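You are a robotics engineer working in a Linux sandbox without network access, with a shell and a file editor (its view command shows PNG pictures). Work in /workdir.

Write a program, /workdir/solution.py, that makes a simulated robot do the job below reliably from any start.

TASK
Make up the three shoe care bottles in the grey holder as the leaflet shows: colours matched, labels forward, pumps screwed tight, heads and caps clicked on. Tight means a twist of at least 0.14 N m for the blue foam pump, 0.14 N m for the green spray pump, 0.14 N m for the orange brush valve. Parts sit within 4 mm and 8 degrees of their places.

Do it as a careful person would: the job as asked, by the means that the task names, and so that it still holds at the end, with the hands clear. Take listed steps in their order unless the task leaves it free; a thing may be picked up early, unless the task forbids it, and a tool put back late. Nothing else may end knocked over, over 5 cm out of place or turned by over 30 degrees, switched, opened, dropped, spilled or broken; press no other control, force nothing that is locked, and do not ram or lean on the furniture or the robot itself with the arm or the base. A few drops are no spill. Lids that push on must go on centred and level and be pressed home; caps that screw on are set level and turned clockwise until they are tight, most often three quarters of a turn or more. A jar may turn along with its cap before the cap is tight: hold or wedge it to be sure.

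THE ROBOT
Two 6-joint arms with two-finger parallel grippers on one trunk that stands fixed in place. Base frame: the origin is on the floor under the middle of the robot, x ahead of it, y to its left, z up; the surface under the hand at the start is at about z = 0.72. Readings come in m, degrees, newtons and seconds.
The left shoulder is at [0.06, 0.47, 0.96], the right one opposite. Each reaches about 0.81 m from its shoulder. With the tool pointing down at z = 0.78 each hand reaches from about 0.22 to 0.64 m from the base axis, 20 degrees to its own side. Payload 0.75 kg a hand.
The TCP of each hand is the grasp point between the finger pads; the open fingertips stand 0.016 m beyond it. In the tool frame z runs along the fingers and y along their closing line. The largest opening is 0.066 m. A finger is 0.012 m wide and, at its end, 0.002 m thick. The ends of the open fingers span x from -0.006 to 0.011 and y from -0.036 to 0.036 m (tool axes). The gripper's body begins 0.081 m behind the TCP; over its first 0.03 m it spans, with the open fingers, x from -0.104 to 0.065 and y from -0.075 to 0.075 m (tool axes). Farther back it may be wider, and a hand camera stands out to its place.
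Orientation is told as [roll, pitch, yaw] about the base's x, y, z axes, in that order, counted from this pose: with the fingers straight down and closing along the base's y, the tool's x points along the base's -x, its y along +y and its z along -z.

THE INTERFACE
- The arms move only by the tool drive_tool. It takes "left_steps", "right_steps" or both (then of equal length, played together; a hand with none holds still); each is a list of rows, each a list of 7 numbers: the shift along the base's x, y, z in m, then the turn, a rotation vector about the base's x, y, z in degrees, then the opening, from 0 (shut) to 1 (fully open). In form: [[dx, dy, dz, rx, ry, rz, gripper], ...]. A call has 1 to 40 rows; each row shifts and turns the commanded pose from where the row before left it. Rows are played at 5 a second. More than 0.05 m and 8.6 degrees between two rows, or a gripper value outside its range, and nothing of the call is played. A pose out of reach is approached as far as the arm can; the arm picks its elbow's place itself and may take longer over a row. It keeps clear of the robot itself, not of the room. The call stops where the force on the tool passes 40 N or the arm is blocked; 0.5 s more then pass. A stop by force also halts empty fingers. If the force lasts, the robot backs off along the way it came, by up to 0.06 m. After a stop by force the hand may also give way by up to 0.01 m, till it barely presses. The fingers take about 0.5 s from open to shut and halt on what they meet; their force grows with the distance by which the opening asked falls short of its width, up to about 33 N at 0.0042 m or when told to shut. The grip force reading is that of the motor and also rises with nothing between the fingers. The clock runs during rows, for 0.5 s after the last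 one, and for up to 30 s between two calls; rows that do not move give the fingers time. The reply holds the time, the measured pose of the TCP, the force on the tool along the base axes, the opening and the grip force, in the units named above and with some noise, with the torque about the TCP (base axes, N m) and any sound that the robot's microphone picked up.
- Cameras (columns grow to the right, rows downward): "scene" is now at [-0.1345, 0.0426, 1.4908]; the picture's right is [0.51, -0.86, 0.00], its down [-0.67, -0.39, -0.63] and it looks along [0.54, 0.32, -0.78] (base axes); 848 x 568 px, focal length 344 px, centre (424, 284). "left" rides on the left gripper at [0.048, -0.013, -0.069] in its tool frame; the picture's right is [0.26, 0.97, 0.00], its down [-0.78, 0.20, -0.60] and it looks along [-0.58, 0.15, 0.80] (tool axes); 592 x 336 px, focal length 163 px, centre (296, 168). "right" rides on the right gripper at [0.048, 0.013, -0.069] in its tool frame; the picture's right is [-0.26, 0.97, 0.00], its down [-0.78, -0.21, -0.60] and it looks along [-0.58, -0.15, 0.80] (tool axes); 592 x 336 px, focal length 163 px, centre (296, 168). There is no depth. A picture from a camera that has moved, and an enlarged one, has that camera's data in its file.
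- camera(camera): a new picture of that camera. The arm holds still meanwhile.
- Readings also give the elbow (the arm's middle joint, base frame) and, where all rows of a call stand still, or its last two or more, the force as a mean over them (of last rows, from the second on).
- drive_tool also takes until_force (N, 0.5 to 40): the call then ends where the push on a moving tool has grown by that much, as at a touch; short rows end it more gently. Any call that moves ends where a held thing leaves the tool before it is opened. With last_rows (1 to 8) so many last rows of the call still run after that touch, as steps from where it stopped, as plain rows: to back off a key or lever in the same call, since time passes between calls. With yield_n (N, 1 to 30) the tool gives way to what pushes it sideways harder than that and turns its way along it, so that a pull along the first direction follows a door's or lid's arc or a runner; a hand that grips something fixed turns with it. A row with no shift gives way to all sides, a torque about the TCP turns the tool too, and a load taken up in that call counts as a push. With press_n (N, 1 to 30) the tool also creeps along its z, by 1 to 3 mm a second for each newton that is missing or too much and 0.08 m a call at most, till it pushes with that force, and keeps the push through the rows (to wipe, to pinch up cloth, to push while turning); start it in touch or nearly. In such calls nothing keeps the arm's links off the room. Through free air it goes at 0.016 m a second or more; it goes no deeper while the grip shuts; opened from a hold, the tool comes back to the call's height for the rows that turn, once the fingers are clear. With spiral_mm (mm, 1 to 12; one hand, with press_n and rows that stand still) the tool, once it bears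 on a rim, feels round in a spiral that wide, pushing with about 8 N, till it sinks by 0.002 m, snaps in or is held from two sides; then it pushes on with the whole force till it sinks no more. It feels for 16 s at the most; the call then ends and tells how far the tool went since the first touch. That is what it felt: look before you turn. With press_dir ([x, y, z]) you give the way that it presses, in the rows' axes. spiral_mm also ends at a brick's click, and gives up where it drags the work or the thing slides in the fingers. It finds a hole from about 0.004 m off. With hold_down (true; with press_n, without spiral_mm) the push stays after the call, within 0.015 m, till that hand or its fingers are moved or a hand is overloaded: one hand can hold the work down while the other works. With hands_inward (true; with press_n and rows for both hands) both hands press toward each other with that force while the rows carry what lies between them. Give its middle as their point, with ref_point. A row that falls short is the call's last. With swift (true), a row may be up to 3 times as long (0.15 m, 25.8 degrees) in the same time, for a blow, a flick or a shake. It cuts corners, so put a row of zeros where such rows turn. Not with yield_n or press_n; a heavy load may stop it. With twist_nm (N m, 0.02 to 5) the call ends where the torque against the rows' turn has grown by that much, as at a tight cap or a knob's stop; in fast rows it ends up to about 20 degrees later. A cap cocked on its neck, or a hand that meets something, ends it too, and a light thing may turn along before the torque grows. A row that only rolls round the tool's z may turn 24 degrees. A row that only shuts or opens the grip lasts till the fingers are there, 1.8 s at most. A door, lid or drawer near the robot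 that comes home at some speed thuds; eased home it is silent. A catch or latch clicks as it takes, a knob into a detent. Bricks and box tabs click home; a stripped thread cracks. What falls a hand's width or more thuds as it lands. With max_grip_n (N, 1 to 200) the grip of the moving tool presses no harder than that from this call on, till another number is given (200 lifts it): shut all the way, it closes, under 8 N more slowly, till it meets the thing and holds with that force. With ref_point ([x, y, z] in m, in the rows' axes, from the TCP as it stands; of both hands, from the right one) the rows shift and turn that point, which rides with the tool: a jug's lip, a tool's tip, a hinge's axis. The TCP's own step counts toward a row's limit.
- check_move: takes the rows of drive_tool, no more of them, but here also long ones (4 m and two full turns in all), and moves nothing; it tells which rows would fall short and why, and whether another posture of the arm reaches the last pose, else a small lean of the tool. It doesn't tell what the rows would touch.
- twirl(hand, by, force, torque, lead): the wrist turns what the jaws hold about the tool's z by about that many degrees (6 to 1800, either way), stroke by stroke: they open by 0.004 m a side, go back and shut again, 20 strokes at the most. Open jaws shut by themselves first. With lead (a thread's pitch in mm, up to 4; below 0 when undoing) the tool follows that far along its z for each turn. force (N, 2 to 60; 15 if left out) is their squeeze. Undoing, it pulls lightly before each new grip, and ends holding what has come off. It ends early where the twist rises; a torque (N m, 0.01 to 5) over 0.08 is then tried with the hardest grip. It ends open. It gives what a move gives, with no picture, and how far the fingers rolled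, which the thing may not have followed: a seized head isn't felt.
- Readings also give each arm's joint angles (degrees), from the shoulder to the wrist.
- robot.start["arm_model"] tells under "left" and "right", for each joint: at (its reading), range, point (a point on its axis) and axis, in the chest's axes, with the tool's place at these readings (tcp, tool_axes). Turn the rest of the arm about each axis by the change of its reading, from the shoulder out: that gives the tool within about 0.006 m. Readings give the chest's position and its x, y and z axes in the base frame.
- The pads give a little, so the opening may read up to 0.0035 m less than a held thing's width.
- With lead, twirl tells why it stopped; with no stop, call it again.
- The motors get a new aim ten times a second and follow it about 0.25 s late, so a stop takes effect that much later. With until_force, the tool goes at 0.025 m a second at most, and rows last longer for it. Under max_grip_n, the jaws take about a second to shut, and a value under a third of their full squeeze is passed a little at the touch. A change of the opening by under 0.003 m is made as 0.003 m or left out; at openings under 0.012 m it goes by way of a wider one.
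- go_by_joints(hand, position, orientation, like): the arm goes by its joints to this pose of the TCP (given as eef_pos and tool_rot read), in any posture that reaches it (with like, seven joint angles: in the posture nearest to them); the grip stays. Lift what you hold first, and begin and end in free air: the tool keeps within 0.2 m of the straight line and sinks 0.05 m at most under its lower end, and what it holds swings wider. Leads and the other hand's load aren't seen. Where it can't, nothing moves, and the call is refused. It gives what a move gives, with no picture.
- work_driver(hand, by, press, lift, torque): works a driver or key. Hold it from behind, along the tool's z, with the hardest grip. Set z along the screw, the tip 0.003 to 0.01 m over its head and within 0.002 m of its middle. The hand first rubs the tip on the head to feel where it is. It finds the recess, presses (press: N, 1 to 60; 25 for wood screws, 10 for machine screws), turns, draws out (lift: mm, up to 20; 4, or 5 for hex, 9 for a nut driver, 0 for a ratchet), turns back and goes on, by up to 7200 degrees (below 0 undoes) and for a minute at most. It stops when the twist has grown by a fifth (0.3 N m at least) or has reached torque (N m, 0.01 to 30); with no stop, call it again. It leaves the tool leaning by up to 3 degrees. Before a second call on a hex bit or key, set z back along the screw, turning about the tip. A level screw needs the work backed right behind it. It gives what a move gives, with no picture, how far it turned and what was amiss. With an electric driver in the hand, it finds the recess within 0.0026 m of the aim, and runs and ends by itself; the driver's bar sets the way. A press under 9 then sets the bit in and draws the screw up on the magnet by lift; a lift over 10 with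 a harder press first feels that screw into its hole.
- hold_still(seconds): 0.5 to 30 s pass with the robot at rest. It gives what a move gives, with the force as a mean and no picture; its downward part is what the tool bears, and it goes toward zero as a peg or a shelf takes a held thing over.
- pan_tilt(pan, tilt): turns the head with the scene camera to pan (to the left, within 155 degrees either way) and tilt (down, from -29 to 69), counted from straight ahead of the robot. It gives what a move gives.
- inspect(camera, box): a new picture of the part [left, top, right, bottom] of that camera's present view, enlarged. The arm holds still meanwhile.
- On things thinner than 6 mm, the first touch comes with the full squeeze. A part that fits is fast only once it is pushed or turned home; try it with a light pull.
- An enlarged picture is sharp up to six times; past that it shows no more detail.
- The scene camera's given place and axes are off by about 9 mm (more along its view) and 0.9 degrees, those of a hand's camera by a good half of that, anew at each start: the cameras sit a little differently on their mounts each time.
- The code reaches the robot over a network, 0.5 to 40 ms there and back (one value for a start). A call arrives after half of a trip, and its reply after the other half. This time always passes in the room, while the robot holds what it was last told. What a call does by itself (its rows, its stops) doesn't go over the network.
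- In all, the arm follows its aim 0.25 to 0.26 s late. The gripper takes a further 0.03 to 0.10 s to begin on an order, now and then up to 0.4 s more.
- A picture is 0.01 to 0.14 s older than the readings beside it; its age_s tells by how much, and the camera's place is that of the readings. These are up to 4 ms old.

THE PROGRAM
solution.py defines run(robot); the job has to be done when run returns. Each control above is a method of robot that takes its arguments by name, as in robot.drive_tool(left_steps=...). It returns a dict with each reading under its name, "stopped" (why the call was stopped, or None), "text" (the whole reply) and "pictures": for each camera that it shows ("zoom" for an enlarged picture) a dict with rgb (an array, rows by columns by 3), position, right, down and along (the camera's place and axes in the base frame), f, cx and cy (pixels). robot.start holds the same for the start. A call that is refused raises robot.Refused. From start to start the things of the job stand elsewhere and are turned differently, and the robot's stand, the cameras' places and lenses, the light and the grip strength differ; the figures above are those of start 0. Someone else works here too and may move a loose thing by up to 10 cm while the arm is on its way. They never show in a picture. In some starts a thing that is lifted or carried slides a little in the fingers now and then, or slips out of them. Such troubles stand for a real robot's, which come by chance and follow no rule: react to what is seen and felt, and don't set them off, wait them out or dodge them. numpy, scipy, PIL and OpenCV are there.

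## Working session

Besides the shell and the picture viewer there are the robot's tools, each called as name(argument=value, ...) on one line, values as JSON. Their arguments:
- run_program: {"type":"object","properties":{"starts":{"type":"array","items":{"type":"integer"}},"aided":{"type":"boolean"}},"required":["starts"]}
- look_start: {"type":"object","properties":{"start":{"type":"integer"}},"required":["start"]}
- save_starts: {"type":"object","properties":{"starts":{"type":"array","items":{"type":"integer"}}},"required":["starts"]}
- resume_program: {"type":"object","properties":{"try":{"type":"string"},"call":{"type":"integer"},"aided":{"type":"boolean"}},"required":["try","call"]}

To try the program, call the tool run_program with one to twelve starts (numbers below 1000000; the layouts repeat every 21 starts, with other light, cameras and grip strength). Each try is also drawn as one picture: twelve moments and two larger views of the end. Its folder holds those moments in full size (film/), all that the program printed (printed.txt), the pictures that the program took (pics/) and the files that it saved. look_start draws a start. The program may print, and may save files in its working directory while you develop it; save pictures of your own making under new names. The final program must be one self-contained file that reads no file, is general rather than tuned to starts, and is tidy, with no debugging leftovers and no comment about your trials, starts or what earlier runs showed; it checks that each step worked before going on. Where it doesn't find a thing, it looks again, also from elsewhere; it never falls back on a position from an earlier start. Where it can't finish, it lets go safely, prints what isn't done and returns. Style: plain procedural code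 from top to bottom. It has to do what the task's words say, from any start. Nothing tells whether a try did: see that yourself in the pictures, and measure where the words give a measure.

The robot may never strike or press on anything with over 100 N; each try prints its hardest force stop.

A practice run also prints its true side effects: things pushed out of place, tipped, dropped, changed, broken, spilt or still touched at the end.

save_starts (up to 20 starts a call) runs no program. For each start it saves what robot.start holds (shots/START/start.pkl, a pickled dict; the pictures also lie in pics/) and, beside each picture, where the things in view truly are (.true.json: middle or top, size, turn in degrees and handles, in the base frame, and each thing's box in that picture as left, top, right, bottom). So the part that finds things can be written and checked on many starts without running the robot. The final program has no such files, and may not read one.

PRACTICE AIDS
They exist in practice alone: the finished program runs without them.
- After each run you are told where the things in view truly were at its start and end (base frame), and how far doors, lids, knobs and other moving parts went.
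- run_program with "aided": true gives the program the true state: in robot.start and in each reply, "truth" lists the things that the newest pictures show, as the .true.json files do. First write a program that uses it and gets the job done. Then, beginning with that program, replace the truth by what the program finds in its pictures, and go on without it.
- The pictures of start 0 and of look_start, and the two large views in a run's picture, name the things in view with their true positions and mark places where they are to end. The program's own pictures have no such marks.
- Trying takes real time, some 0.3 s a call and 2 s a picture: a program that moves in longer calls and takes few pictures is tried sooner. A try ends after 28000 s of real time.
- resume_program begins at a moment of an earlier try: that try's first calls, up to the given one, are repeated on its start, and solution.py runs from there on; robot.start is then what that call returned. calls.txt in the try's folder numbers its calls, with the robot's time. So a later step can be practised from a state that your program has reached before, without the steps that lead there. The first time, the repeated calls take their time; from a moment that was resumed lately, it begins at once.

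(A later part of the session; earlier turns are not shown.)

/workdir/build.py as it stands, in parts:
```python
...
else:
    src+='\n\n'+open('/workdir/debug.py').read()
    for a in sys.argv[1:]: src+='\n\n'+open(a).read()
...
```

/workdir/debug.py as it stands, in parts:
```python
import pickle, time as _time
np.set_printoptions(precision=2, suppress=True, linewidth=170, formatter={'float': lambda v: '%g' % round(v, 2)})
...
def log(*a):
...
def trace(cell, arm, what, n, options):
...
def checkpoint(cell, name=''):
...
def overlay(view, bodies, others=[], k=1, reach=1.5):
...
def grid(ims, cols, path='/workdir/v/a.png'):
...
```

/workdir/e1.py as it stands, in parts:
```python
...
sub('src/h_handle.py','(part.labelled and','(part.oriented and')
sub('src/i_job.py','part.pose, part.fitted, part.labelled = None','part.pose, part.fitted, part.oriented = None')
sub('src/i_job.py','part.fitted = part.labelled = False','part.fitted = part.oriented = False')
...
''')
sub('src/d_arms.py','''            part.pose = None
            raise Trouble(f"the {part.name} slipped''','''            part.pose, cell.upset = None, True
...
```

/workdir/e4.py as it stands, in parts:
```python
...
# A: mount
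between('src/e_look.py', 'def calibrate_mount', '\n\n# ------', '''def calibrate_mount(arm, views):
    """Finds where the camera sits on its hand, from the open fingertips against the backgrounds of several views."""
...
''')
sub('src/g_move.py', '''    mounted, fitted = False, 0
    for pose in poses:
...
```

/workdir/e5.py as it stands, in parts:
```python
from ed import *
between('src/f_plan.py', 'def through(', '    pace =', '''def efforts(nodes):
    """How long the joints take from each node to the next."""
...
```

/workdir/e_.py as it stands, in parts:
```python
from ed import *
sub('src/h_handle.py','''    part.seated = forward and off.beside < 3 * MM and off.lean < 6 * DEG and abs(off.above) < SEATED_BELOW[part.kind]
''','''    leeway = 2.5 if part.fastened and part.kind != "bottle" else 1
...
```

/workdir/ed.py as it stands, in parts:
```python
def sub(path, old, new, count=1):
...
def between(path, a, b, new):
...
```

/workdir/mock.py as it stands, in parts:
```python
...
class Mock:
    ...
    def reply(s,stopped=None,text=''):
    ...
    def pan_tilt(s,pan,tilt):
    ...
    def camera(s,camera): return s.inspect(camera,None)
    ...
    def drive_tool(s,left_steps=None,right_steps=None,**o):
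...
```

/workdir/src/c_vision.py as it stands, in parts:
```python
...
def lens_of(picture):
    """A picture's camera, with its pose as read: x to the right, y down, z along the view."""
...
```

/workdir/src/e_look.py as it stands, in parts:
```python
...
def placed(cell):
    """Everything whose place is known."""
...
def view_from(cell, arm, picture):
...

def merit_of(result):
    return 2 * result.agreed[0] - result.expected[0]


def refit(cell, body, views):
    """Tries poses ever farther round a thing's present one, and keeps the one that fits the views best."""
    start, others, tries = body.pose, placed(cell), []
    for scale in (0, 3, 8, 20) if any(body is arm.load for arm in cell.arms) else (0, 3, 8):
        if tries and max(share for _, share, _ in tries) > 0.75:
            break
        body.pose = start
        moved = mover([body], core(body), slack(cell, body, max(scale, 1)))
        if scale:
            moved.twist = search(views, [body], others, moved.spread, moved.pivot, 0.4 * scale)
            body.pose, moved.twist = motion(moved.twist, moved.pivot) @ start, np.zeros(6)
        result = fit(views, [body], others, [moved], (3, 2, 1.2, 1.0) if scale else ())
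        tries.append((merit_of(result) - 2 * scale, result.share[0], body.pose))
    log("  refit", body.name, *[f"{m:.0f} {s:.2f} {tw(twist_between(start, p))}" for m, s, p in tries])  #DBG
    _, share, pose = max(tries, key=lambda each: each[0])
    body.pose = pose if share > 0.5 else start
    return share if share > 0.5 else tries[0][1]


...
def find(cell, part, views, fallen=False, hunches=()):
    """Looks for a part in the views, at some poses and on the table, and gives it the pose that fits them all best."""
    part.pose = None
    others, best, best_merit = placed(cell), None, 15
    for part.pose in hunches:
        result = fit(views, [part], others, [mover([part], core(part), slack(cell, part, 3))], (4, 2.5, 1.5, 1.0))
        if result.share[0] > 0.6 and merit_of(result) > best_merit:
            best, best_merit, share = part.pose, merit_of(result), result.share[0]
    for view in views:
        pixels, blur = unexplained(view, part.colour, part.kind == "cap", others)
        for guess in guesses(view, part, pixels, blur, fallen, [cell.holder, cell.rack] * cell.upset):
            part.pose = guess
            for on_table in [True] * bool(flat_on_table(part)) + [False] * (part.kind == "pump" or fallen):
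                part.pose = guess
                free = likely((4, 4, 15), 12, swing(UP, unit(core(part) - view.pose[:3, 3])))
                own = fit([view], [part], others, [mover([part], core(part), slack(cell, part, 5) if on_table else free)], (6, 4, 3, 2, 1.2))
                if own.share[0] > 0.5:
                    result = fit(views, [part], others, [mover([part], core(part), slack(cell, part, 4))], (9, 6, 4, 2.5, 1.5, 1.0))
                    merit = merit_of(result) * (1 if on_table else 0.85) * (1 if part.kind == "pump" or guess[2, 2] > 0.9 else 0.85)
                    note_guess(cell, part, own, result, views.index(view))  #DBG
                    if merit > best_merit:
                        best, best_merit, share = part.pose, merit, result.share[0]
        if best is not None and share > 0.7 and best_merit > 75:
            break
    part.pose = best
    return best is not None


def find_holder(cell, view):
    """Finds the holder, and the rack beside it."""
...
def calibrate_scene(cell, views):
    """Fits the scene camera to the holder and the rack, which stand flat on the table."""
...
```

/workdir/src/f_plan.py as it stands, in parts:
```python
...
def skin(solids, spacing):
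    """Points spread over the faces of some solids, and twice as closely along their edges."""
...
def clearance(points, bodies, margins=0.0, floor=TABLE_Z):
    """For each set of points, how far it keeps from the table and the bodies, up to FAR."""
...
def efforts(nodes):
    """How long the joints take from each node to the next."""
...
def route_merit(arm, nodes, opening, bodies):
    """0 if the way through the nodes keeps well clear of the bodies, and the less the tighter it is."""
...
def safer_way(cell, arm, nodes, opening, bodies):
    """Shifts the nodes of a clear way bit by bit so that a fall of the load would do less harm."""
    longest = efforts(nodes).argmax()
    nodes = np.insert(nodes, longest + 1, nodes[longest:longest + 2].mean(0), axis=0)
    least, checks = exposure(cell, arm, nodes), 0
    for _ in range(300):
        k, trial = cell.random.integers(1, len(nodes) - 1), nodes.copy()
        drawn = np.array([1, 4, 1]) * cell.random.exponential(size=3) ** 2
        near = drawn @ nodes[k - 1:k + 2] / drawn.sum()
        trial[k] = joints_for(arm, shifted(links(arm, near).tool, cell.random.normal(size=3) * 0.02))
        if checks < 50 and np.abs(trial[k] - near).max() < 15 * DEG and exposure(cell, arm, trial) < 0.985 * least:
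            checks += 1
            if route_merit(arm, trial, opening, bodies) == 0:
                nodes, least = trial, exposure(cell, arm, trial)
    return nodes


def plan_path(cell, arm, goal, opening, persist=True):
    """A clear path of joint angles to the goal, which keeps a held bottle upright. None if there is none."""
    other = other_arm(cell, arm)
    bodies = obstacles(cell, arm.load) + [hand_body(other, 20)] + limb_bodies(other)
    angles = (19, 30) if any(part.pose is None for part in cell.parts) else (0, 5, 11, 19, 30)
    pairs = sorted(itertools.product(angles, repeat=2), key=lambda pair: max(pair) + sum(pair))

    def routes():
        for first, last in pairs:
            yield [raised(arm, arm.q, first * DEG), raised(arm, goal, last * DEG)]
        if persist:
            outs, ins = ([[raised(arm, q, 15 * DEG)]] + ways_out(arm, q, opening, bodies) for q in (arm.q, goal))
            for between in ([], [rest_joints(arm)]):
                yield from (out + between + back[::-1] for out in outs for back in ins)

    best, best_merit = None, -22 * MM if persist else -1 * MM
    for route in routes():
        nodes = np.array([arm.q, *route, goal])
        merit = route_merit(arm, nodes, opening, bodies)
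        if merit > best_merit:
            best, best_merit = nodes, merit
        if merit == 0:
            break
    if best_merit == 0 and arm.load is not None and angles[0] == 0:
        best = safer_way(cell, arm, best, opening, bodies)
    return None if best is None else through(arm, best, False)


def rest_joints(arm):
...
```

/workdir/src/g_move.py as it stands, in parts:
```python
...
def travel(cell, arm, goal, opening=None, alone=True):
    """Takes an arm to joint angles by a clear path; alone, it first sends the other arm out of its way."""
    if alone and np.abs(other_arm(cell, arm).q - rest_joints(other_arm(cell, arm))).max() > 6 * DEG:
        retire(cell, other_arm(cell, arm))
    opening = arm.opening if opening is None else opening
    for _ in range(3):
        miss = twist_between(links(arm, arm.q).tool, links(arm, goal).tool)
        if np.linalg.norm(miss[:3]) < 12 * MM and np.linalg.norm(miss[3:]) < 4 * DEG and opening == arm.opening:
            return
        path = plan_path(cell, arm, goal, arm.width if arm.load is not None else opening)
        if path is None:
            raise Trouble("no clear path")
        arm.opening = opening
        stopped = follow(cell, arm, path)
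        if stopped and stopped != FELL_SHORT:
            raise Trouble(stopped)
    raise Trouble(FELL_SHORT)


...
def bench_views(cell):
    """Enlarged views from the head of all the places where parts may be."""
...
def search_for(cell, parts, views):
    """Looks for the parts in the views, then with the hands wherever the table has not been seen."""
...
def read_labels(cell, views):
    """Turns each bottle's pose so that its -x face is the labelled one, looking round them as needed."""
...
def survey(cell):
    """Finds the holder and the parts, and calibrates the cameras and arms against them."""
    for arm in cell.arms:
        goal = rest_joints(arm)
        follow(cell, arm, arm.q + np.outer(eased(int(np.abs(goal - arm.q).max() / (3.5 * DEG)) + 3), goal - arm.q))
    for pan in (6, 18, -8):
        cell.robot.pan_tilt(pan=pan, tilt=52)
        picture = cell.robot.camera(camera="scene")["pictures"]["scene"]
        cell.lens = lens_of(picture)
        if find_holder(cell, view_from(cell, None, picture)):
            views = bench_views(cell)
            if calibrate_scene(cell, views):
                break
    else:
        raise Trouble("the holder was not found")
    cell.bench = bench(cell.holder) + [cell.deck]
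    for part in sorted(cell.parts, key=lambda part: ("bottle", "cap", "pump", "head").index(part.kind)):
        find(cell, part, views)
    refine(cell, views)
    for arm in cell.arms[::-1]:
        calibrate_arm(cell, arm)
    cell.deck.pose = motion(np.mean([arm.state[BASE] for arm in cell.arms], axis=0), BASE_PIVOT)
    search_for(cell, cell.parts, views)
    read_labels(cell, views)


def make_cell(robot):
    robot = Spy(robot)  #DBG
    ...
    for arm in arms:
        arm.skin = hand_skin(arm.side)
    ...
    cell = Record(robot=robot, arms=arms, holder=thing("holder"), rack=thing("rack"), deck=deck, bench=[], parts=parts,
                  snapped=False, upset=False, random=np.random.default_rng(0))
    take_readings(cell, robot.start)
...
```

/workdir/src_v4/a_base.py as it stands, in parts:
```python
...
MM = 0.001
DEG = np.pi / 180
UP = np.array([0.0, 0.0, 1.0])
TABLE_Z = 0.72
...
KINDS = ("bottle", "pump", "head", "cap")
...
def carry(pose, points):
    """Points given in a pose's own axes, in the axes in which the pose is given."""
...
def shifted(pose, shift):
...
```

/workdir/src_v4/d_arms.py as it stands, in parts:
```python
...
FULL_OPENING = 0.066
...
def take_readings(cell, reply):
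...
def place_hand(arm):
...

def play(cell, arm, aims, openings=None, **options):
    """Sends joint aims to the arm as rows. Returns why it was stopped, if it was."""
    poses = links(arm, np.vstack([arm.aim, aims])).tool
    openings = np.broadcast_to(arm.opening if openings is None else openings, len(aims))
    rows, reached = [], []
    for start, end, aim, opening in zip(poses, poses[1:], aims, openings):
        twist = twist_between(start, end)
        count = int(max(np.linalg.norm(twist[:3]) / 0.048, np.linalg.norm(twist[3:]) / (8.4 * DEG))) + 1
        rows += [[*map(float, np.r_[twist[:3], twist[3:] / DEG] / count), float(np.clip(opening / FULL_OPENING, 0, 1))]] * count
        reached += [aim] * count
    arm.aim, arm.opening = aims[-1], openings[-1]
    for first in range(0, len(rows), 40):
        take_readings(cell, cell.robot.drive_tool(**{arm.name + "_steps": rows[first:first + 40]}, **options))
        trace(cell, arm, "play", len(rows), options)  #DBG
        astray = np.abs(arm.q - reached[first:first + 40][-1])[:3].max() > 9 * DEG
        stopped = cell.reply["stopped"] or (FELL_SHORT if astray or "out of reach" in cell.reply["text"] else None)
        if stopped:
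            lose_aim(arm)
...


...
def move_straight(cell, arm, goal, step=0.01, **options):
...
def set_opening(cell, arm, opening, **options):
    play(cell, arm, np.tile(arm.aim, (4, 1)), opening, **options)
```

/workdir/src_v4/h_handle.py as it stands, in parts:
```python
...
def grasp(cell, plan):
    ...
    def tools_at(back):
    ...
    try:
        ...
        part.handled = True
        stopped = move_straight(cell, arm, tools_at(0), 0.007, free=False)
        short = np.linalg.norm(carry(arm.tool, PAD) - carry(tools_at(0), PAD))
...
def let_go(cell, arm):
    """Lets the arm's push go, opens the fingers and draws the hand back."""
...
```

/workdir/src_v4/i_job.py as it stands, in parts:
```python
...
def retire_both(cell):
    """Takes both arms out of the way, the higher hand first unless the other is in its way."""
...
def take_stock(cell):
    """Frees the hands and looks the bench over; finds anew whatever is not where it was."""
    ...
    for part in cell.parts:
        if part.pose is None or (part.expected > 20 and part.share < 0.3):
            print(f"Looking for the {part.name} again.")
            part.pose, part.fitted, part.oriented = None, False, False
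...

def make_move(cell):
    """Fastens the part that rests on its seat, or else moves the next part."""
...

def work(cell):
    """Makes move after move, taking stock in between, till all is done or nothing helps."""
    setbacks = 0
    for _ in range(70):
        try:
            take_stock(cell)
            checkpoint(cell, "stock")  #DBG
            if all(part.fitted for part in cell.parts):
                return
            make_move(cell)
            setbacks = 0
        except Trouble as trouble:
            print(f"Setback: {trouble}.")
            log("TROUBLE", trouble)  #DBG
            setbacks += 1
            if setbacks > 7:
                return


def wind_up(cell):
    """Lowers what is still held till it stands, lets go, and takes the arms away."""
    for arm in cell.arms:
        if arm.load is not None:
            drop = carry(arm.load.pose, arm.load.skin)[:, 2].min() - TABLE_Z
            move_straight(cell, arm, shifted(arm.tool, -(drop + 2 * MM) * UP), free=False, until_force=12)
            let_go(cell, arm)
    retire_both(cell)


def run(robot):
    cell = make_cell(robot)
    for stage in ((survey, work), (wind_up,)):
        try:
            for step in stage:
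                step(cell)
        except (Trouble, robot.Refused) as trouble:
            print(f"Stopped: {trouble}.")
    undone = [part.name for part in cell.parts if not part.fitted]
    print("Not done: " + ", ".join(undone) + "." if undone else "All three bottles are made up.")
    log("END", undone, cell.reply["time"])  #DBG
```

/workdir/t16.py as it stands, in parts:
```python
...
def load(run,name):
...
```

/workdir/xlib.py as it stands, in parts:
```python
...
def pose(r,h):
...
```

```bash
cd /workdir && cat mock.py | head -150; cat exp20.py
```

```text
"""Offline stand-in for the robot: my own kinematics, servo and a painter's renderer. Only for catching bugs."""
from dev import *
import copy
LY=pickle.load(open('/workdir/layouts.pkl','rb'))
START=pickle.load(open('/workdir/shots/0/start.pkl','rb'))
RGB=dict(blue=(45,85,175),green=(45,130,55),orange=(225,120,45),white=(240,240,235),dark=(45,45,48),light=(245,245,245))
PALE=dict(blue=(140,175,225),green=(135,195,140),orange=(240,180,125))
class Mock:
    class Refused(Exception): pass
    def __init__(s,lay,seed=0):
        s.r=r=np.random.default_rng(seed); H,ps=LY[lay]; s.t=0
        s.holder=thing('holder',pose=frame(H)); s.rack=thing('rack',pose=frame(H+(-.073,-.225,0))); s.bench=bench(s.holder)
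        s.parts=[thing(k,c,ps[f'{c} {k}'].copy()) for k in ('bottle','pump','head','cap') for c in COLOURS]
        for p in s.parts: p.skin=skin(p.solids,4*MM); p.screw=0; p.on=False
        s.arms=[make_arm(START,'left',1),make_arm(START,'right',-1)]
        for a in s.arms:
            a.state=r.normal(size=30)*CALIBRATION_SIGMA*.6; a.state[BASE]=0; a.state[LOCAL]=0
            a.q=joints_for(a,read_tool(START,a.name)); a.cmd=links(a,a.aim+r.normal(size=6)*.2*DEG).tool; a.width=FULL_OPENING; a.grip=0; a.skin=hand_skin(a.side); a.tz=0; place_hand(a)
        s.err=motion(r.normal(size=6)*np.r_[[5*MM]*3,[.5*DEG]*3],np.array([-.13,.04,1.49])); s.lens=lens_of(START['pictures']['scene']); s.hits={}
        s.start={**s.reply(),'pictures':START['pictures']}
    def reply(s,stopped=None,text=''):
        d=dict(time=s.t,stopped=stopped,text=text,pictures={},heard=text)
        for a in s.arms:
            T=links(a,a.q).tool; y,p,r=Rotation.from_matrix(T[:3,:3]@np.diag([-1,1,-1.])).as_euler('ZYX',degrees=True)
            d.update({a.name+'_eef_pos':T[:3,3].round(4),a.name+'_tool_rot':np.round([r,p,y],1),a.name+'_width':a.width,a.name+'_grasp_force':a.grip,a.name+'_ft_force':np.zeros(3),a.name+'_wrist_torque':np.array([0,0,a.tz])})
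        return d
    def pan_tilt(s,pan,tilt):
        s.lens.pose=frame(s.lens.pose[:3,3],about(2,pan*DEG)@about(1,tilt*DEG)@np.array([[0,0,1.],[-1,0,0],[0,-1,0]])); return s.reply()
    def hold_still(s,seconds): s.t+=seconds; return s.reply()
    def camera(s,camera): return s.inspect(camera,None)
    def inspect(s,camera,box):
        a=next((a for a in s.arms if a.name==camera),None); L=a.lens if a else s.lens
        read=links(a,a.q).tool@a.mount if a else L.pose; true=a.tool@true_mount(a) if a else s.err@L.pose
        k=L.size[0]/(box[2]-box[0]) if box else 1; c=((L.centre+.5)-(box[:2] if box else 0))*k
        v=Record(pose=true,f=L.f*k,centre=c-.5,size=L.size); im=np.full((L.size[1],L.size[0],3),(185,180,168),np.uint8); todo=[]
        for b in [s.holder,s.rack]+s.parts+s.bench[4:8]+[thing('hand',pose=x.tool,solids=finger_shape(x.width) if x is a else hand_shape(x.side,x.width)) for x in s.arms]:
            for p in b.solids:
                col=(PALE if b.kind=='cap' else RGB).get(p.tone,RGB['dark'] if b.kind=='hand' else (70,70,70) if b.kind=='holder' else (225,225,222))
                if b.kind=='holder' and p.tone: col=(95,95,97)
                P=carry(b.pose,p.points); items=[(P,col)]
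                if p is b.solids[-1 if b.kind=='bottle' else 0]: items+=[(carry(b.pose,m.points),RGB[m.tone]) for m in b.marks if (carry(inverse(b.pose),true[:3,3])-m.points.mean(0))@m.normal>0]
                if b.kind=='bottle' and p is b.solids[0] and carry(inverse(b.pose),true[:3,3])[0]<-.021: items+=[(carry(b.pose,panel(-21,-17,17,z0,z1,'').points),RGB['white']) for z0,z1 in((10,38),(64,76))]
                todo.append((np.linalg.norm(P.mean(0)-true[:3,3])+.2*(b.kind=='holder')*(P[:,2].max()<.73)+.03*(b.kind=='holder'),items))
        for _,items in sorted(todo,key=lambda t:-t[0]):
            for P,col in items:
                px,d=project(v,P); px=px[d>.012]
                if len(px)>2: cv2.fillConvexPoly(im,cv2.convexHull((np.clip(px,-3e4,3e4)*16).round().astype(np.int32)),col,cv2.LINE_AA,4)
        pic=dict(rgb=im,position=read[:3,3],right=read[:3,0],down=read[:3,1],along=read[:3,2],f=v.f,cx=c[0],cy=c[1]); s.t+=.1
        return dict(pictures={'zoom' if box else camera:pic},text='',stopped=None)
    def seat(s,p):
        par=s.holder if p.kind=='bottle' else next(b for b in s.parts if b.colour==p.colour and b.kind==PARENT[p.kind])
        return par.pose@frame((0,.075*(1-COLOURS.index(p.colour))*(p.kind=='bottle'),SEAT_HEIGHT[p.kind]))
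    def drive_tool(s,left_steps=None,right_steps=None,**o):
        a=s.arms[left_steps is None]; rows=np.array(left_steps or right_steps); text=''; stopped=None
        assert len(rows)<=40 and np.linalg.norm(rows[:,:3],axis=1).max()<=.05 and np.linalg.norm(rows[:,3:6],axis=1).max()<=8.6 and 0<=rows[:,6].min() and rows[:,6].max()<=1
        a.cmd=shifted(a.cmd,s.r.normal(size=3)*.15*MM); noise=s.r.normal(size=3)*.6*MM
        for row in rows:
            s.t+=.2; a.cmd=frame(a.cmd[:3,3]+row[:3],turn(row[3:6]*DEG)@a.cmd[:3,:3]); aim=joints_for(a,shifted(a.cmd,noise)); mid,band=dead_band(a,a.q)
            q0=a.q; q1=np.clip(a.q,aim+a.q-mid-band,aim+a.q-mid+band); p=a.load; T0=a.tool
            for f in np.linspace(0,1,9)[1:] if p else [1]:
                last=a.q; z0=p and p.pose[2,3]; a.q=q0+f*(q1-q0); place_hand(a)
                if p and p.pose[2,3]<z0-1e-5 and p.pose[2,3]<.93:
                    rel=(inverse(s.seat(p))@p.pose)[:3,3]; over=np.hypot(*rel[:2])<.004 or p.on; rest=0 if p.on else dict(bottle=0,pump=6,head=6,cap=1.4)[p.kind]*MM
                    if over and p.kind in('head','cap') and not p.on and rel[2]<rest and true_tool(a,q0)[2,3]-true_tool(a,q1)[2,3]>4.5*MM: p.on=True; text='snap'; rest=0
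                    if carry(p.pose,hull_points(p))[:,2].min()<TABLE_Z-3e-4 or (over and rel[2]<rest-3e-4) or (p.on and p.kind!='bottle' and np.hypot(*rel[:2])>.002): a.q=last; place_hand(a); break
            w=row[6]*FULL_OPENING; a.tz=0; g=getattr(a,'turning',None)
            if g is not None:
                g.screw-=twist_between(T0,a.tool)[5]/DEG
                if g.screw>=714.3:
                    g.screw=715; a.tz=.3; g.on=True
                    if 'twist_nm' in o: stopped='the torque grew'; a.cmd=links(a,dead_band(a,a.q)[0]).tool; break
                g.pose=s.seat(g)@frame((0,0,6*MM*(1-g.screw/715)))
                if w>a.width+1e-3: a.turning=None
                else: continue
            if p and s.slip(a,p): stopped='left the tool'; a.cmd=links(a,dead_band(a,a.q)[0]).tool; break
            if p and w>a.width+1e-3:
                a.load=None; a.grip=0; rel=(inverse(s.seat(p))@p.pose)
                if np.hypot(*rel[:2,3])<.004 and rel[2,3]<.02: p.pose=s.seat(p)@frame((0,0,6*MM*(p.kind=='pump'))); p.on=p.on or p.kind=='bottle'; p.rests=True
                else: p.pose=at_rest(p,p.pose)
            if a.load is None:
                if w<a.width:
                    for b in sorted(s.parts,key=lambda b:('cap','head','pump','bottle').index(b.kind)):
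                        P=carry(inverse(a.tool)@b.pose,b.skin); P=P[(np.abs(P[:,0]-.0032)<.006)&(P[:,2]<.0165)&(P[:,2]>0)&(np.abs(P[:,1])<a.width/2+.001)]
                        if len(P) and np.ptp(P[:,1])>w:
                            w=np.ptp(P[:,1])
                            if b.kind=='pump' and getattr(b,'rests',0): a.turning=b; break
                            a.load=b; a.grip=33; a.in_hand=gripped(b,inverse(a.tool)@b.pose); place_hand(a); break
                a.width=w
            for b in [s.holder,s.rack]+s.parts+s.bench:
                if b is not a.load and b is not getattr(a,'turning',None) and np.linalg.norm(b.pose[:3,3]-a.tool[:3,3])<.6:
                    c=hand_clearance(a,a.tool[None],a.width,[b],0,0)[0]
                    if c<-.5*MM: s.hits[b.name]=min(s.hits.get(b.name,0),float(round(c/MM,1))); log('MOCK hit',b.name,round(c/MM,1),a.name,a.width)
            s.nudge(a)
        s.t+=.5; return s.reply(stopped,text)
    def slip(s,a,p):
        if 'slip' not in sys.argv or p.pose[2,3]<.76 or s.r.uniform()>.004: return False
        if s.r.uniform()<.6: a.in_hand=motion(np.r_[s.r.normal(size=3)*(3,0,3)*MM,0,s.r.normal()*8*DEG,0],PAD)@a.in_hand; place_hand(a); log('MOCK slide',p.name); return False
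        for _ in range(200):
            old=p.pose; p.pose=frame(old[:3,3]+s.r.normal(size=3)*.04,about(2,s.r.uniform(0,7))@about(1,np.pi/2*(s.r.integers(3) if p.kind in('head','cap') else 1 if p.kind=='pump' else 0))); p.pose=at_rest(p,p.pose)
            if p.pose[0,3]>s.holder.pose[0,3]-.2 and clearance(carry(p.pose,p.skin)[None],[b for b in [s.holder,s.rack]+s.parts+s.bench if b is not p],floor=0)[0]>0: break
            p.pose=old
        a.load=None; a.width=0; log('MOCK drop',p.name,p.pose[:3,3],p.pose[:3,2]); return True
    def nudge(s,a):
        if 'nudge' not in sys.argv or a.load or s.r.uniform()>.02: return
        p=min(s.parts,key=lambda p:np.linalg.norm(core(p)-a.tool[:3,3]))
        if not .07<np.linalg.norm(core(p)-a.tool[:3,3])<.16 or getattr(p,'rests',0) or getattr(p,'moved',0) or not flat_on_table(p): return
        for _ in range(200):
            pose=motion(np.r_[s.r.uniform(-.07,.07,2),0,0,0,s.r.uniform(-1,1)],core(p))@p.pose
            if pose[0,3]>s.holder.pose[0,3]-.19 and clearance(carry(pose,p.skin)[None],[b for b in [s.holder,s.rack,hand_body(a,10)]+s.parts+s.bench if b is not p],floor=0)[0]>.01: p.pose=pose; p.moved=1; log('MOCK nudge',p.name); return
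if __name__=='__main__':
    os.makedirs('/workdir/v/m'+sys.argv[2],exist_ok=True); os.chdir('/workdir/v/m'+sys.argv[2])
    if sys.argv[1]!='-': exec(open('/workdir/'+sys.argv[1]).read())
    m=Mock(int(sys.argv[2])); t=time.time()
    try: run(m)
    finally: print('lay',sys.argv[2],'cpu %.0f'%(time.time()-t),'robot %.0f'%m.t,'hits',m.hits,'on',[short(p) for p in m.parts if p.on])
def drop(cell, part):
    plan = plan_for(cell, part, False)
    if plan is None or plan.part is not part: return False
    take(cell, plan); arm = plan.arm
    seat = seat_of(cell, part) if cell.random.uniform() < 0.5 else plan.pose
    goal = joints_to_reach(arm, shifted(plan.tool, 0.09 * UP))
    for _ in range(40):
        tilt = motion(np.r_[0, 0, 0.03, unit(np.r_[cell.random.normal(size=2), 0]) * cell.random.uniform(30, 65) * DEG], core(part)) @ arm.tool
        q = joints_to_reach(arm, tilt)
        if posture_room(arm, q) > 0 and np.abs(q - arm.q).max() < 1.3 and hand_clearance(arm, tilt[None], FULL_OPENING, obstacles(cell, part))[0] > 10 * MM:
            travel(cell, arm, q); break
    log('DROP', part.name, (core(part) / MM).round(0), part.pose[:3, 2])
    arm.load = None; set_opening(cell, arm, FULL_OPENING); cell.robot.hold_still(seconds=3)
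    part.pose, cell.upset = None, True
    return True

def run(robot):
    cell = make_cell(robot); survey(cell); take_stock(cell)
    rng = np.random.default_rng(int(abs(robot.start['right_eef_pos'][0]) * 1e5)); cell.random = rng
    parts = [p for p in cell.parts if p.kind in KINDS[2:]]
    costs = {p: pick_costs(cell, p, obstacles(cell, p)).min() for p in parts}
    parts = [p for p in rng.permutation(np.array(parts, object)) if costs[p] < 4][:4]
    for n, part in enumerate(parts):
        try:
            if not drop(cell, part): continue
        except Trouble as t:
            log('TROUBLE', t)
        spoil = n % 2 == 1
        for k in range(7):
            try:
                take_stock(cell); checkpoint(cell, 'stock')
                T = compare(cell, 'state', [part]).get(part.name)
                if cell.reply['time'] > 1000: break
                if part.pose[2, 2] > 0.99:
                    if T and T['tilt'] > 90:
                        log('WRONG WAY', part.name); part.pose = come_to_rest(Record(**{**vars(part), 'pose': motion(np.r_[0, 0, 0, np.pi * part.pose[:3, 0]], core(part)) @ part.pose})); part.oriented = True
                    elif spoil and k == 0:
                        drop(cell, part); spoil = False; continue
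                    else: break
                if spoil and abs(part.pose[2, 2]) < 0.3:
                    log('SPOIL', part.name); part.pose = motion(np.r_[0, 0, 0, np.pi * part.pose[:3, 0]], core(part)) @ part.pose; spoil = False
                plan = plan_for(cell, part, False)
                if plan is None: log('NOPLAN', part.name); look_closer(cell, part); part.troubles += 1; continue
                log("PLAN", plan.part.name, plan.arm.name, "cost %.1f" % plan.cost, "pinch" * (plan.lift is not None), "from", plan.part.pose[:3, 2], "to", plan.pose[:3, 2], "t", cell.reply["time"])
                take(cell, plan); put_down(cell, plan); plan.part.oriented = False
            except Trouble as t:
                log('TROUBLE', t); part.troubles += 1; part.oriented = False
        if cell.reply['time'] > 850: break
    wind_up(cell)
```

```bash
cd /workdir && cat > e60.py <<'EOF'
from ed import *
sub('src/e_look.py', '''def merit_of(result):''', '''def sunken(cell, part):
    """Whether a head or a cap is thought to be deep inside something else, which cannot be."""
    if part.kind not in KINDS[2:]:
        return False
    wall = part.skin[np.hypot(*part.skin[:, :2].T) > 0.85 * part.solids[0].points[:, 0].max()]
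    return clearance(carry(part.pose, wall)[None], [b for b in placed(cell) if b.kind not in KINDS[2:]], floor=0)[0] < -3 * MM


def merit_of(result):''')
sub('src/e_look.py', '''        tries.append((merit_of(result) - 2 * scale, result.share[0], body.pose))
''', '''        if not (scale and sunken(cell, body)):
            tries.append((merit_of(result) - 2 * scale, result.share[0], body.pose))
''')
sub('src/e_look.py', '''        if result.share[0] > 0.6 and merit_of(result) > best_merit:
            best, best_merit, share''', '''        if result.share[0] > 0.6 and merit_of(result) > best_merit and not sunken(cell, part):
            best, best_merit, share''')
sub('src/e_look.py', '''                    if merit > best_merit:
                        best, best_merit, share''', '''                    if merit > best_merit and not sunken(cell, part):
                        best, best_merit, share''')
sub('src/i_job.py', '''        if part.pose is None or (part.expected > 20 and part.share < 0.3):
            print(f"Looking for the {part.name} again.")''', '''        if part.pose is None or (part.expected > 20 and part.share < 0.3) or (not part.fitted and sunken(cell, part)):
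            print(f"Looking for the {part.name}.")''')
sub('src/g_move.py', '''    search_for(cell, cell.parts, views)
    read_labels(cell, views)
''', '''    cell.surveyed = True
''')
sub('src/g_move.py', '''    """Finds the holder and the parts, and calibrates the cameras and arms against them."""''', '''    """Finds the holder and the parts in plain sight, and calibrates the cameras and arms against them."""''')
sub('src/g_move.py', '''snapped=False, upset=False,''', '''surveyed=False, snapped=False, upset=False,''')
sub('src/d_arms.py', '''    arm.aim, arm.opening = aims[-1], openings[-1]
    for first in range(0, len(rows), 40):
        take_readings(cell, cell.robot.drive_tool(**{arm.name + "_steps": rows[first:first + 40]}, **options))
        trace(cell, arm, "play", len(rows), options)  #DBG
        astray = np.abs(arm.q - reached[first:first + 40][-1])[:3].max() > 9 * DEG
''', '''    for first in range(0, len(rows), 40):
        take_readings(cell, cell.robot.drive_tool(**{arm.name + "_steps": rows[first:first + 40]}, **options))
        trace(cell, arm, "play", len(rows), options)  #DBG
        arm.aim = reached[first:first + 40][-1]
        astray = np.abs(arm.q - arm.aim)[:3].max() > 9 * DEG
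''')
sub('src/d_arms.py', '''def play(cell, arm, aims, openings=None, **options):''', '''def play(cell, arm, aims, **options):''')
sub('src/d_arms.py', '''    openings = np.broadcast_to(arm.opening if openings is None else openings, len(aims))
    rows, reached = [], []
    for start, end, aim, opening in zip(poses, poses[1:], aims, openings):''', '''    rows, reached = [], []
    for start, end, aim in zip(poses, poses[1:], aims):''')
sub('src/d_arms.py', '''float(np.clip(opening / FULL_OPENING, 0, 1))''', '''float(np.clip(arm.opening / FULL_OPENING, 0, 1))''')
sub('src/d_arms.py', '''    play(cell, arm, np.tile(arm.aim, (4, 1)), opening, **options)''', '''    arm.opening = opening
    play(cell, arm, np.tile(arm.aim, (4, 1)), **options)''')
sub('src/h_handle.py', '''stopped = move_straight(cell, arm, tools_at(0), 0.007, free=False)''', '''stopped = move_straight(cell, arm, tools_at(0), 0.007, free=False, until_force=22)''')
between('src/i_job.py', 'def work(cell):', None, '''def work(cell):
    """Surveys the bench and makes move after move, taking stock in between, till all is done or nothing helps."""
    setbacks = 0
    for _ in range(70):
        try:
            if not cell.surveyed:
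                survey(cell)
            take_stock(cell)
            checkpoint(cell, "stock")  #DBG
            if all(part.fitted for part in cell.parts):
                return
            make_move(cell)
            setbacks = 0
        except Exception as trouble:
            print(f"Setback: {trouble}.")
            log("TROUBLE", trouble, "" if isinstance(trouble, Trouble) else "CRASH " + traceback.format_exc())  #DBG
            setbacks += 1
            if setbacks > 7:
                return


def wind_up(cell):
    """Lowers what is still held till it stands, lets go, and takes the arms away."""
    for arm in cell.arms:
        if arm.load is not None:
            drop = carry(arm.load.pose, arm.load.skin)[:, 2].min() - TABLE_Z
            move_straight(cell, arm, shifted(arm.tool, -(drop + 2 * MM) * UP), free=False, until_force=12)
            let_go(cell, arm)
    retire_both(cell)


def run(robot):
    cell = make_cell(robot)
    work(cell)
    try:
        wind_up(cell)
    except Exception as trouble:
        print(f"The arms could not be taken away: {trouble}.")
    undone = [part.name for part in cell.parts if not part.fitted]
    print("Not done: " + ", ".join(undone) + "." if undone else "All three bottles are made up.")
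    log("END", undone, cell.reply["time"])  #DBG
''')
sub('debug.py', 'import pickle, time as _time', 'import pickle, traceback, time as _time')
EOF
python3 e60.py && grep -n "play(" src/*.py && cat build.py
```

```text
src/d_arms.py:141:def play(cell, arm, aims, **options):
src/d_arms.py:194:    stopped = play(cell, arm, np.vstack([aims, aims[-1], aims[-1], aims[-1] - lead]), **options)
src/d_arms.py:256:    play(cell, arm, np.tile(arm.aim, (4, 1)), **options)
src/h_handle.py:187:    return play(cell, arm, np.array([(arm.aim + aim) / 2, aim, aim, aim]))
src/h_handle.py:319:        play(cell, arm, np.tile(led_aims(arm, q[None])[0], (3, 1)))
src/h_handle.py:348:            resisted = play(cell, arm, np.vstack([aims, aims[-1], aims[-1]]), twist_nm=0.2) is not None
import glob,sys,re
final='final' in sys.argv
src=''.join(open(f).read() for f in sorted(glob.glob('/workdir/src/*.py')))
if final:
    src=''.join(l for l in src.splitlines(True) if '#DBG' not in l)
else:
    src+='\n\n'+open('/workdir/debug.py').read()
    for a in sys.argv[1:]: src+='\n\n'+open(a).read()
open('/workdir/solution.py','w').write(src); print(len(src.splitlines()),'lines')
```

```bash
cd /workdir && cat > e61.py <<'EOF'
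from ed import *
sub('src/f_plan.py', '''    """Shifts the nodes of a clear way bit by bit so that a fall of the load would do less harm."""
    longest = efforts(nodes).argmax()''', '''    """Shifts the nodes of a way bit by bit so that a fall of the load would do less harm, keeping it as clear."""
    merit, longest = route_merit(arm, nodes, opening, bodies), efforts(nodes).argmax()''')
sub('src/f_plan.py', '''            if route_merit(arm, trial, opening, bodies) == 0:''', '''            if route_merit(arm, trial, opening, bodies) > merit - 0.05 * MM:''')
sub('src/f_plan.py', '''    if best_merit == 0 and arm.load is not None and angles[0] == 0:''', '''    if best is not None and arm.load is not None and angles[0] == 0:''')
EOF
python3 e61.py; export OMP_NUM_THREADS=1; (timeout 560 python3 mock.py - 3 slip nudge > m3.out 2>&1 &) ; timeout 560 python3 mock.py - 7 slip nudge > m7.out 2>&1; sleep 5; cat m3.out m7.out; grep -h "MOCK\|TROUBLE" v/m3/log.txt v/m7/log.txt | cut -c1-200 | uniq | head -60
```

```text
Setback: the holder was not found.
Setback: the holder was not found.
Setback: the holder was not found.
Setback: the holder was not found.
Setback: the holder was not found.
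Setback: the holder was not found.
Setback: the holder was not found.
Setback: the holder was not found.
Not done: blue bottle, green bottle, orange bottle, blue pump, green pump, orange pump, blue head, green head, orange head, blue cap, green cap, orange cap.
lay 3 cpu 96 robot 49 hits {} on []
Setback: the holder was not found.
Setback: the holder was not found.
Setback: the holder was not found.
Setback: the holder was not found.
Setback: the holder was not found.
Setback: the holder was not found.
Setback: the holder was not found.
Setback: the holder was not found.
Not done: blue bottle, green bottle, orange bottle, blue pump, green pump, orange pump, blue head, green head, orange head, blue cap, green cap, orange cap.
lay 7 cpu 97 robot 49 hits {} on []
TROUBLE the holder was not found 
```

```bash
cd /workdir && head -12 v/m3/log.txt | cut -c1-200; grep -h "^scene" runs/028_start*/log.txt; cat t49.py
```

```text
  #1    2.5 l 10 [279.4 499.5 1029.8] w66.0 g 0 F [0 0 0] T [0 0 0]  
      err [-0.2 -0.14 0.14 0.1 -0.02 0.09] way [1 -1 1 1 -1 1] [-0.6 -0.5 -0.2]
  #2    8.8 r 29 [278 -500.6 1026] w66.0 g 0 F [0 0 0] T [0 0 0]  
      err [0.29 -0.5 1.14 -0.57 -0.92 0.25] way [-1 -1 1 -1 -1 -1] [-2 -0.6 -4]
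scene [955 128] [1106 354]
scene [1190 155] [1330 437]
scene [1063 142] [1184 457]
TROUBLE the holder was not found 
  #27   12.6 l  6 [280.6 500.4 1031.2] w66.0 g 0 F [0 0 0] T [0 0 0]  
      err [0 0.03 -0.25 0.09 0.11 -0] way [1 1 -1 -1 1 -1] [0.6 0.4 1.2]
  #28   14.3 r  6 [280.5 -498.9 1030.3] w66.0 g 0 F [0 0 0] T [0 0 0]  
      err [0.3 0.06 -0.11 0 0.04 0.2] way [-1 1 -1 1 1 -1] [0.5 1.1 0.3]
from t45 import *
start = pickle.load(open('shots/0/start.pkl', 'rb'))
import dev; dev._LOG.append(sys.stdout)
for run in sys.argv[1:]:
    cell = make_cell(Record(start=start, Refused=0))
    for a in cell.arms: a.q = rest_joints(a); place_hand(a)
    P = pic(sorted(glob.glob(f'{run}/pics/*_scene.png'))[1]); cell.lens = lens_of(P)
    ok = find_holder(cell, view_from(cell, None, P))
    views = [view_from(cell, None, pic(p)) for p in sorted(glob.glob(f'{run}/pics/*_zoom.png'))[:6]]
    print(run, ok, calibrate_scene(cell, views), cell.holder.pose[:3, 3] / MM, flush=True)
```

```bash
cd /workdir && export OMP_NUM_THREADS=1; python3 t49.py runs/028_start* 2>&1 | grep scene; ls runs | tail -50 | tr '\n' ' '
```

```text
scene [898 319] [1051 319]
scene [914 305] [1087 308]
scene [1007 332] [1127 332]
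scene [1040 323] [1094 326]
scene [1045 323] [1116 325]
scene [1001 306] [1095 306]
scene [0 0] [0 0]
scene [1037 288] [1065 309]
scene [1102 347] [1167 348]
scene [989 357] [1129 359]
scene [985 344] [1138 348]
scene [818 311] [1073 312]
017_start19 018_start19 019_start19 020_start19 021_start19 022_start19 023_start19 024_start0 025_start0 025_start1 025_start2 025_start3 025_start4 025_start5 025_start6 025_start7 025_start8 025_start9 026_start10 026_start11 026_start12 026_start13 026_start14 026_start15 026_start16 026_start17 026_start18 026_start19 026_start21 026_start22 027_start0 027_start1 027_start2 027_start3 027_start4 027_start5 027_start7 027_start8 028_start20 028_start23 028_start24 028_start25 028_start26 028_start27 028_start28 028_start29 028_start30 028_start31 028_start32 028_start33 
```

```bash
cd /workdir && sed -i "s/else (70,70,70) if b.kind=='holder' else (225,225,222))/else (70,70,70) if b.kind=='holder' else (200,200,197) if b.kind=='rack' else (225,225,222))/" mock.py; export OMP_NUM_THREADS=1; (timeout 560 python3 mock.py - 3 slip nudge > m3.out 2>&1 &) ; timeout 560 python3 mock.py - 7 slip nudge > m7.out 2>&1; sleep 5; cat m3.out m7.out; grep -h "MOCK\|TROUBLE" v/m3/log.txt v/m7/log.txt | cut -c1-200 | uniq | head -60
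```

```text
Setback: the holder was not found.
Setback: the holder was not found.
Setback: the holder was not found.
Setback: the holder was not found.
Setback: the holder was not found.
Setback: the holder was not found.
Setback: the holder was not found.
Setback: the holder was not found.
Not done: blue bottle, green bottle, orange bottle, blue pump, green pump, orange pump, blue head, green head, orange head, blue cap, green cap, orange cap.
lay 3 cpu 98 robot 49 hits {} on []
Setback: the holder was not found.
Setback: the holder was not found.
Setback: the holder was not found.
Setback: the holder was not found.
Setback: the holder was not found.
Setback: the holder was not found.
Setback: the holder was not found.
Setback: the holder was not found.
Not done: blue bottle, green bottle, orange bottle, blue pump, green pump, orange pump, blue head, green head, orange head, blue cap, green cap, orange cap.
lay 7 cpu 101 robot 49 hits {} on []
TROUBLE the holder was not found 
```

```bash
cd /workdir && grep "^scene" v/m3/log.txt | head -3; cat > t53.py <<'EOF'
import mock
from mock import *
os.chdir('/workdir/v')
m = Mock(3); cell = make_cell(m)
for a in m.arms: a.q = rest_joints(a); place_hand(a)
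take_readings(cell, m.reply())
m.pan_tilt(6, 52); P = m.camera('scene')['pictures']['scene']; cell.lens = lens_of(P)
v = view_from(cell, None, P); print(find_holder(cell, v), cell.holder.pose[:3,3]-m.holder.pose[:3,3], cell.rack.pose[:3,3]-m.rack.pose[:3,3])
views = bench_views(cell); print(calibrate_scene(cell, views))
grid([overlay(x, [cell.holder, cell.rack]) for x in views[1:3]], 2)
EOF
OMP_NUM_THREADS=1 python3 t53.py
```

```text
scene [958 130] [1106 354]
scene [1192 158] [1330 438]
scene [1064 144] [1184 457]
True [-0.02 0.01 0] [-0.02 0.01 0]
False
```

View /workdir/v/a.png

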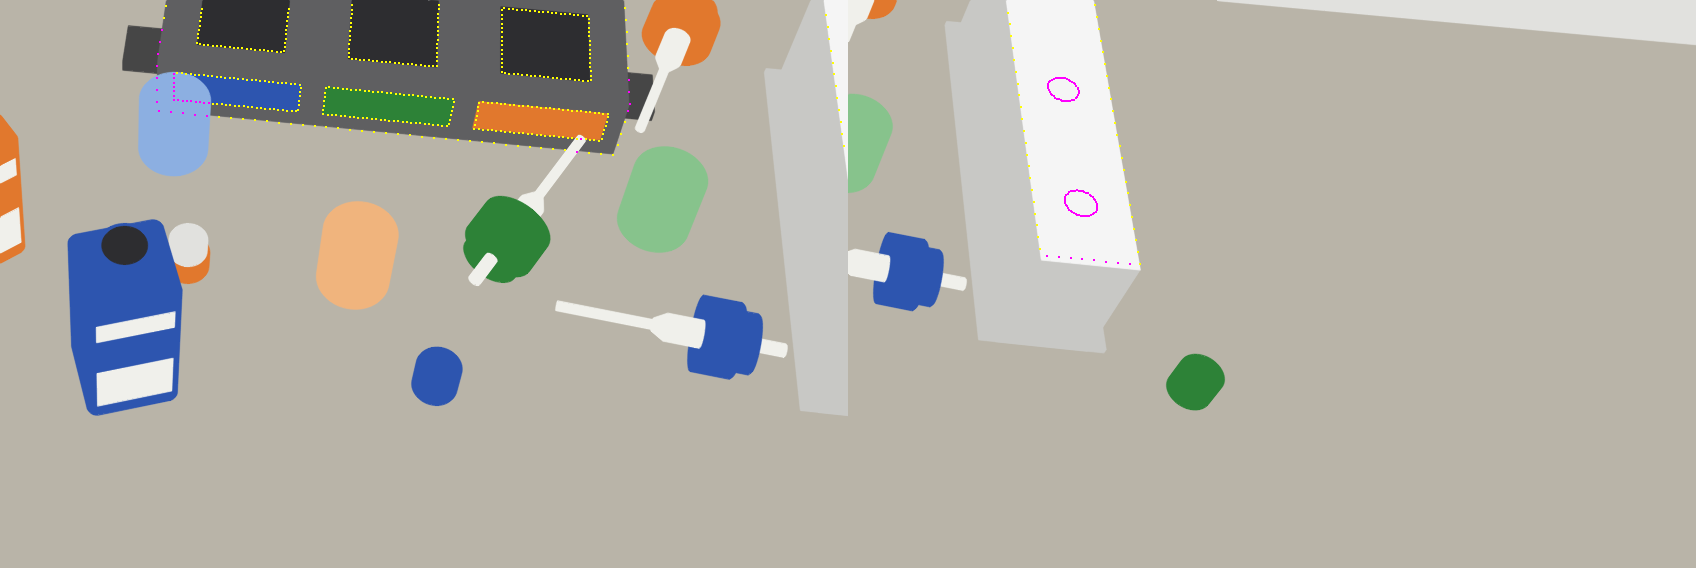

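```bash
cd /workdir && sed -i "s/for m in b.marks if (carry(inverse(b.pose),true/for m in b.marks[::-1] if (carry(inverse(b.pose),true/" mock.py; export OMP_NUM_THREADS=1; (timeout 560 python3 mock.py - 3 slip nudge > m3.out 2>&1 &) ; timeout 560 python3 mock.py - 7 slip nudge > m7.out 2>&1; sleep 5; cat m3.out m7.out; grep -h "MOCK\|TROUBLE" v/m3/log.txt v/m7/log.txt | cut -c1-200 | uniq | head -60
```

```text
Setback: the blue pump is not where it was.
Looking for the blue pump.
Setback: the blue pump slipped out of the fingers.
Looking for the blue pump.
All three bottles are made up.
lay 3 cpu 197 robot 1306 hits {} on ['bB', 'gB', 'oB', 'bP', 'gP', 'oP', 'bH', 'gH', 'oH', 'bC', 'gC', 'oC']
Looking for the blue pump.
Looking for the orange bottle.
Setback: the orange bottle does not sit right.
Setback: the orange pump is not where it was.
Looking for the orange pump.
All three bottles are made up.
lay 7 cpu 221 robot 1309 hits {} on ['bB', 'gB', 'oB', 'bP', 'gP', 'oP', 'bH', 'gH', 'oH', 'bC', 'gC', 'oC']
MOCK nudge blue pump
TROUBLE the blue pump is not where it was 
MOCK nudge green cap
MOCK nudge green pump
MOCK drop blue pump [0.45 -0.09 0.74] [0.68 0.73 0]
TROUBLE the blue pump slipped out of the fingers 
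MOCK slide blue pump
MOCK nudge blue pump
MOCK nudge orange bottle
TROUBLE the orange bottle does not sit right 
MOCK slide orange bottle
MOCK nudge green pump
MOCK nudge orange pump
TROUBLE the orange pump is not where it was 
MOCK slide orange pump
MOCK slide blue head
```

```bash
cd /workdir && python3 build.py && rm -rf src_v5 && cp -r src src_v5
```

```text
2500 lines
```

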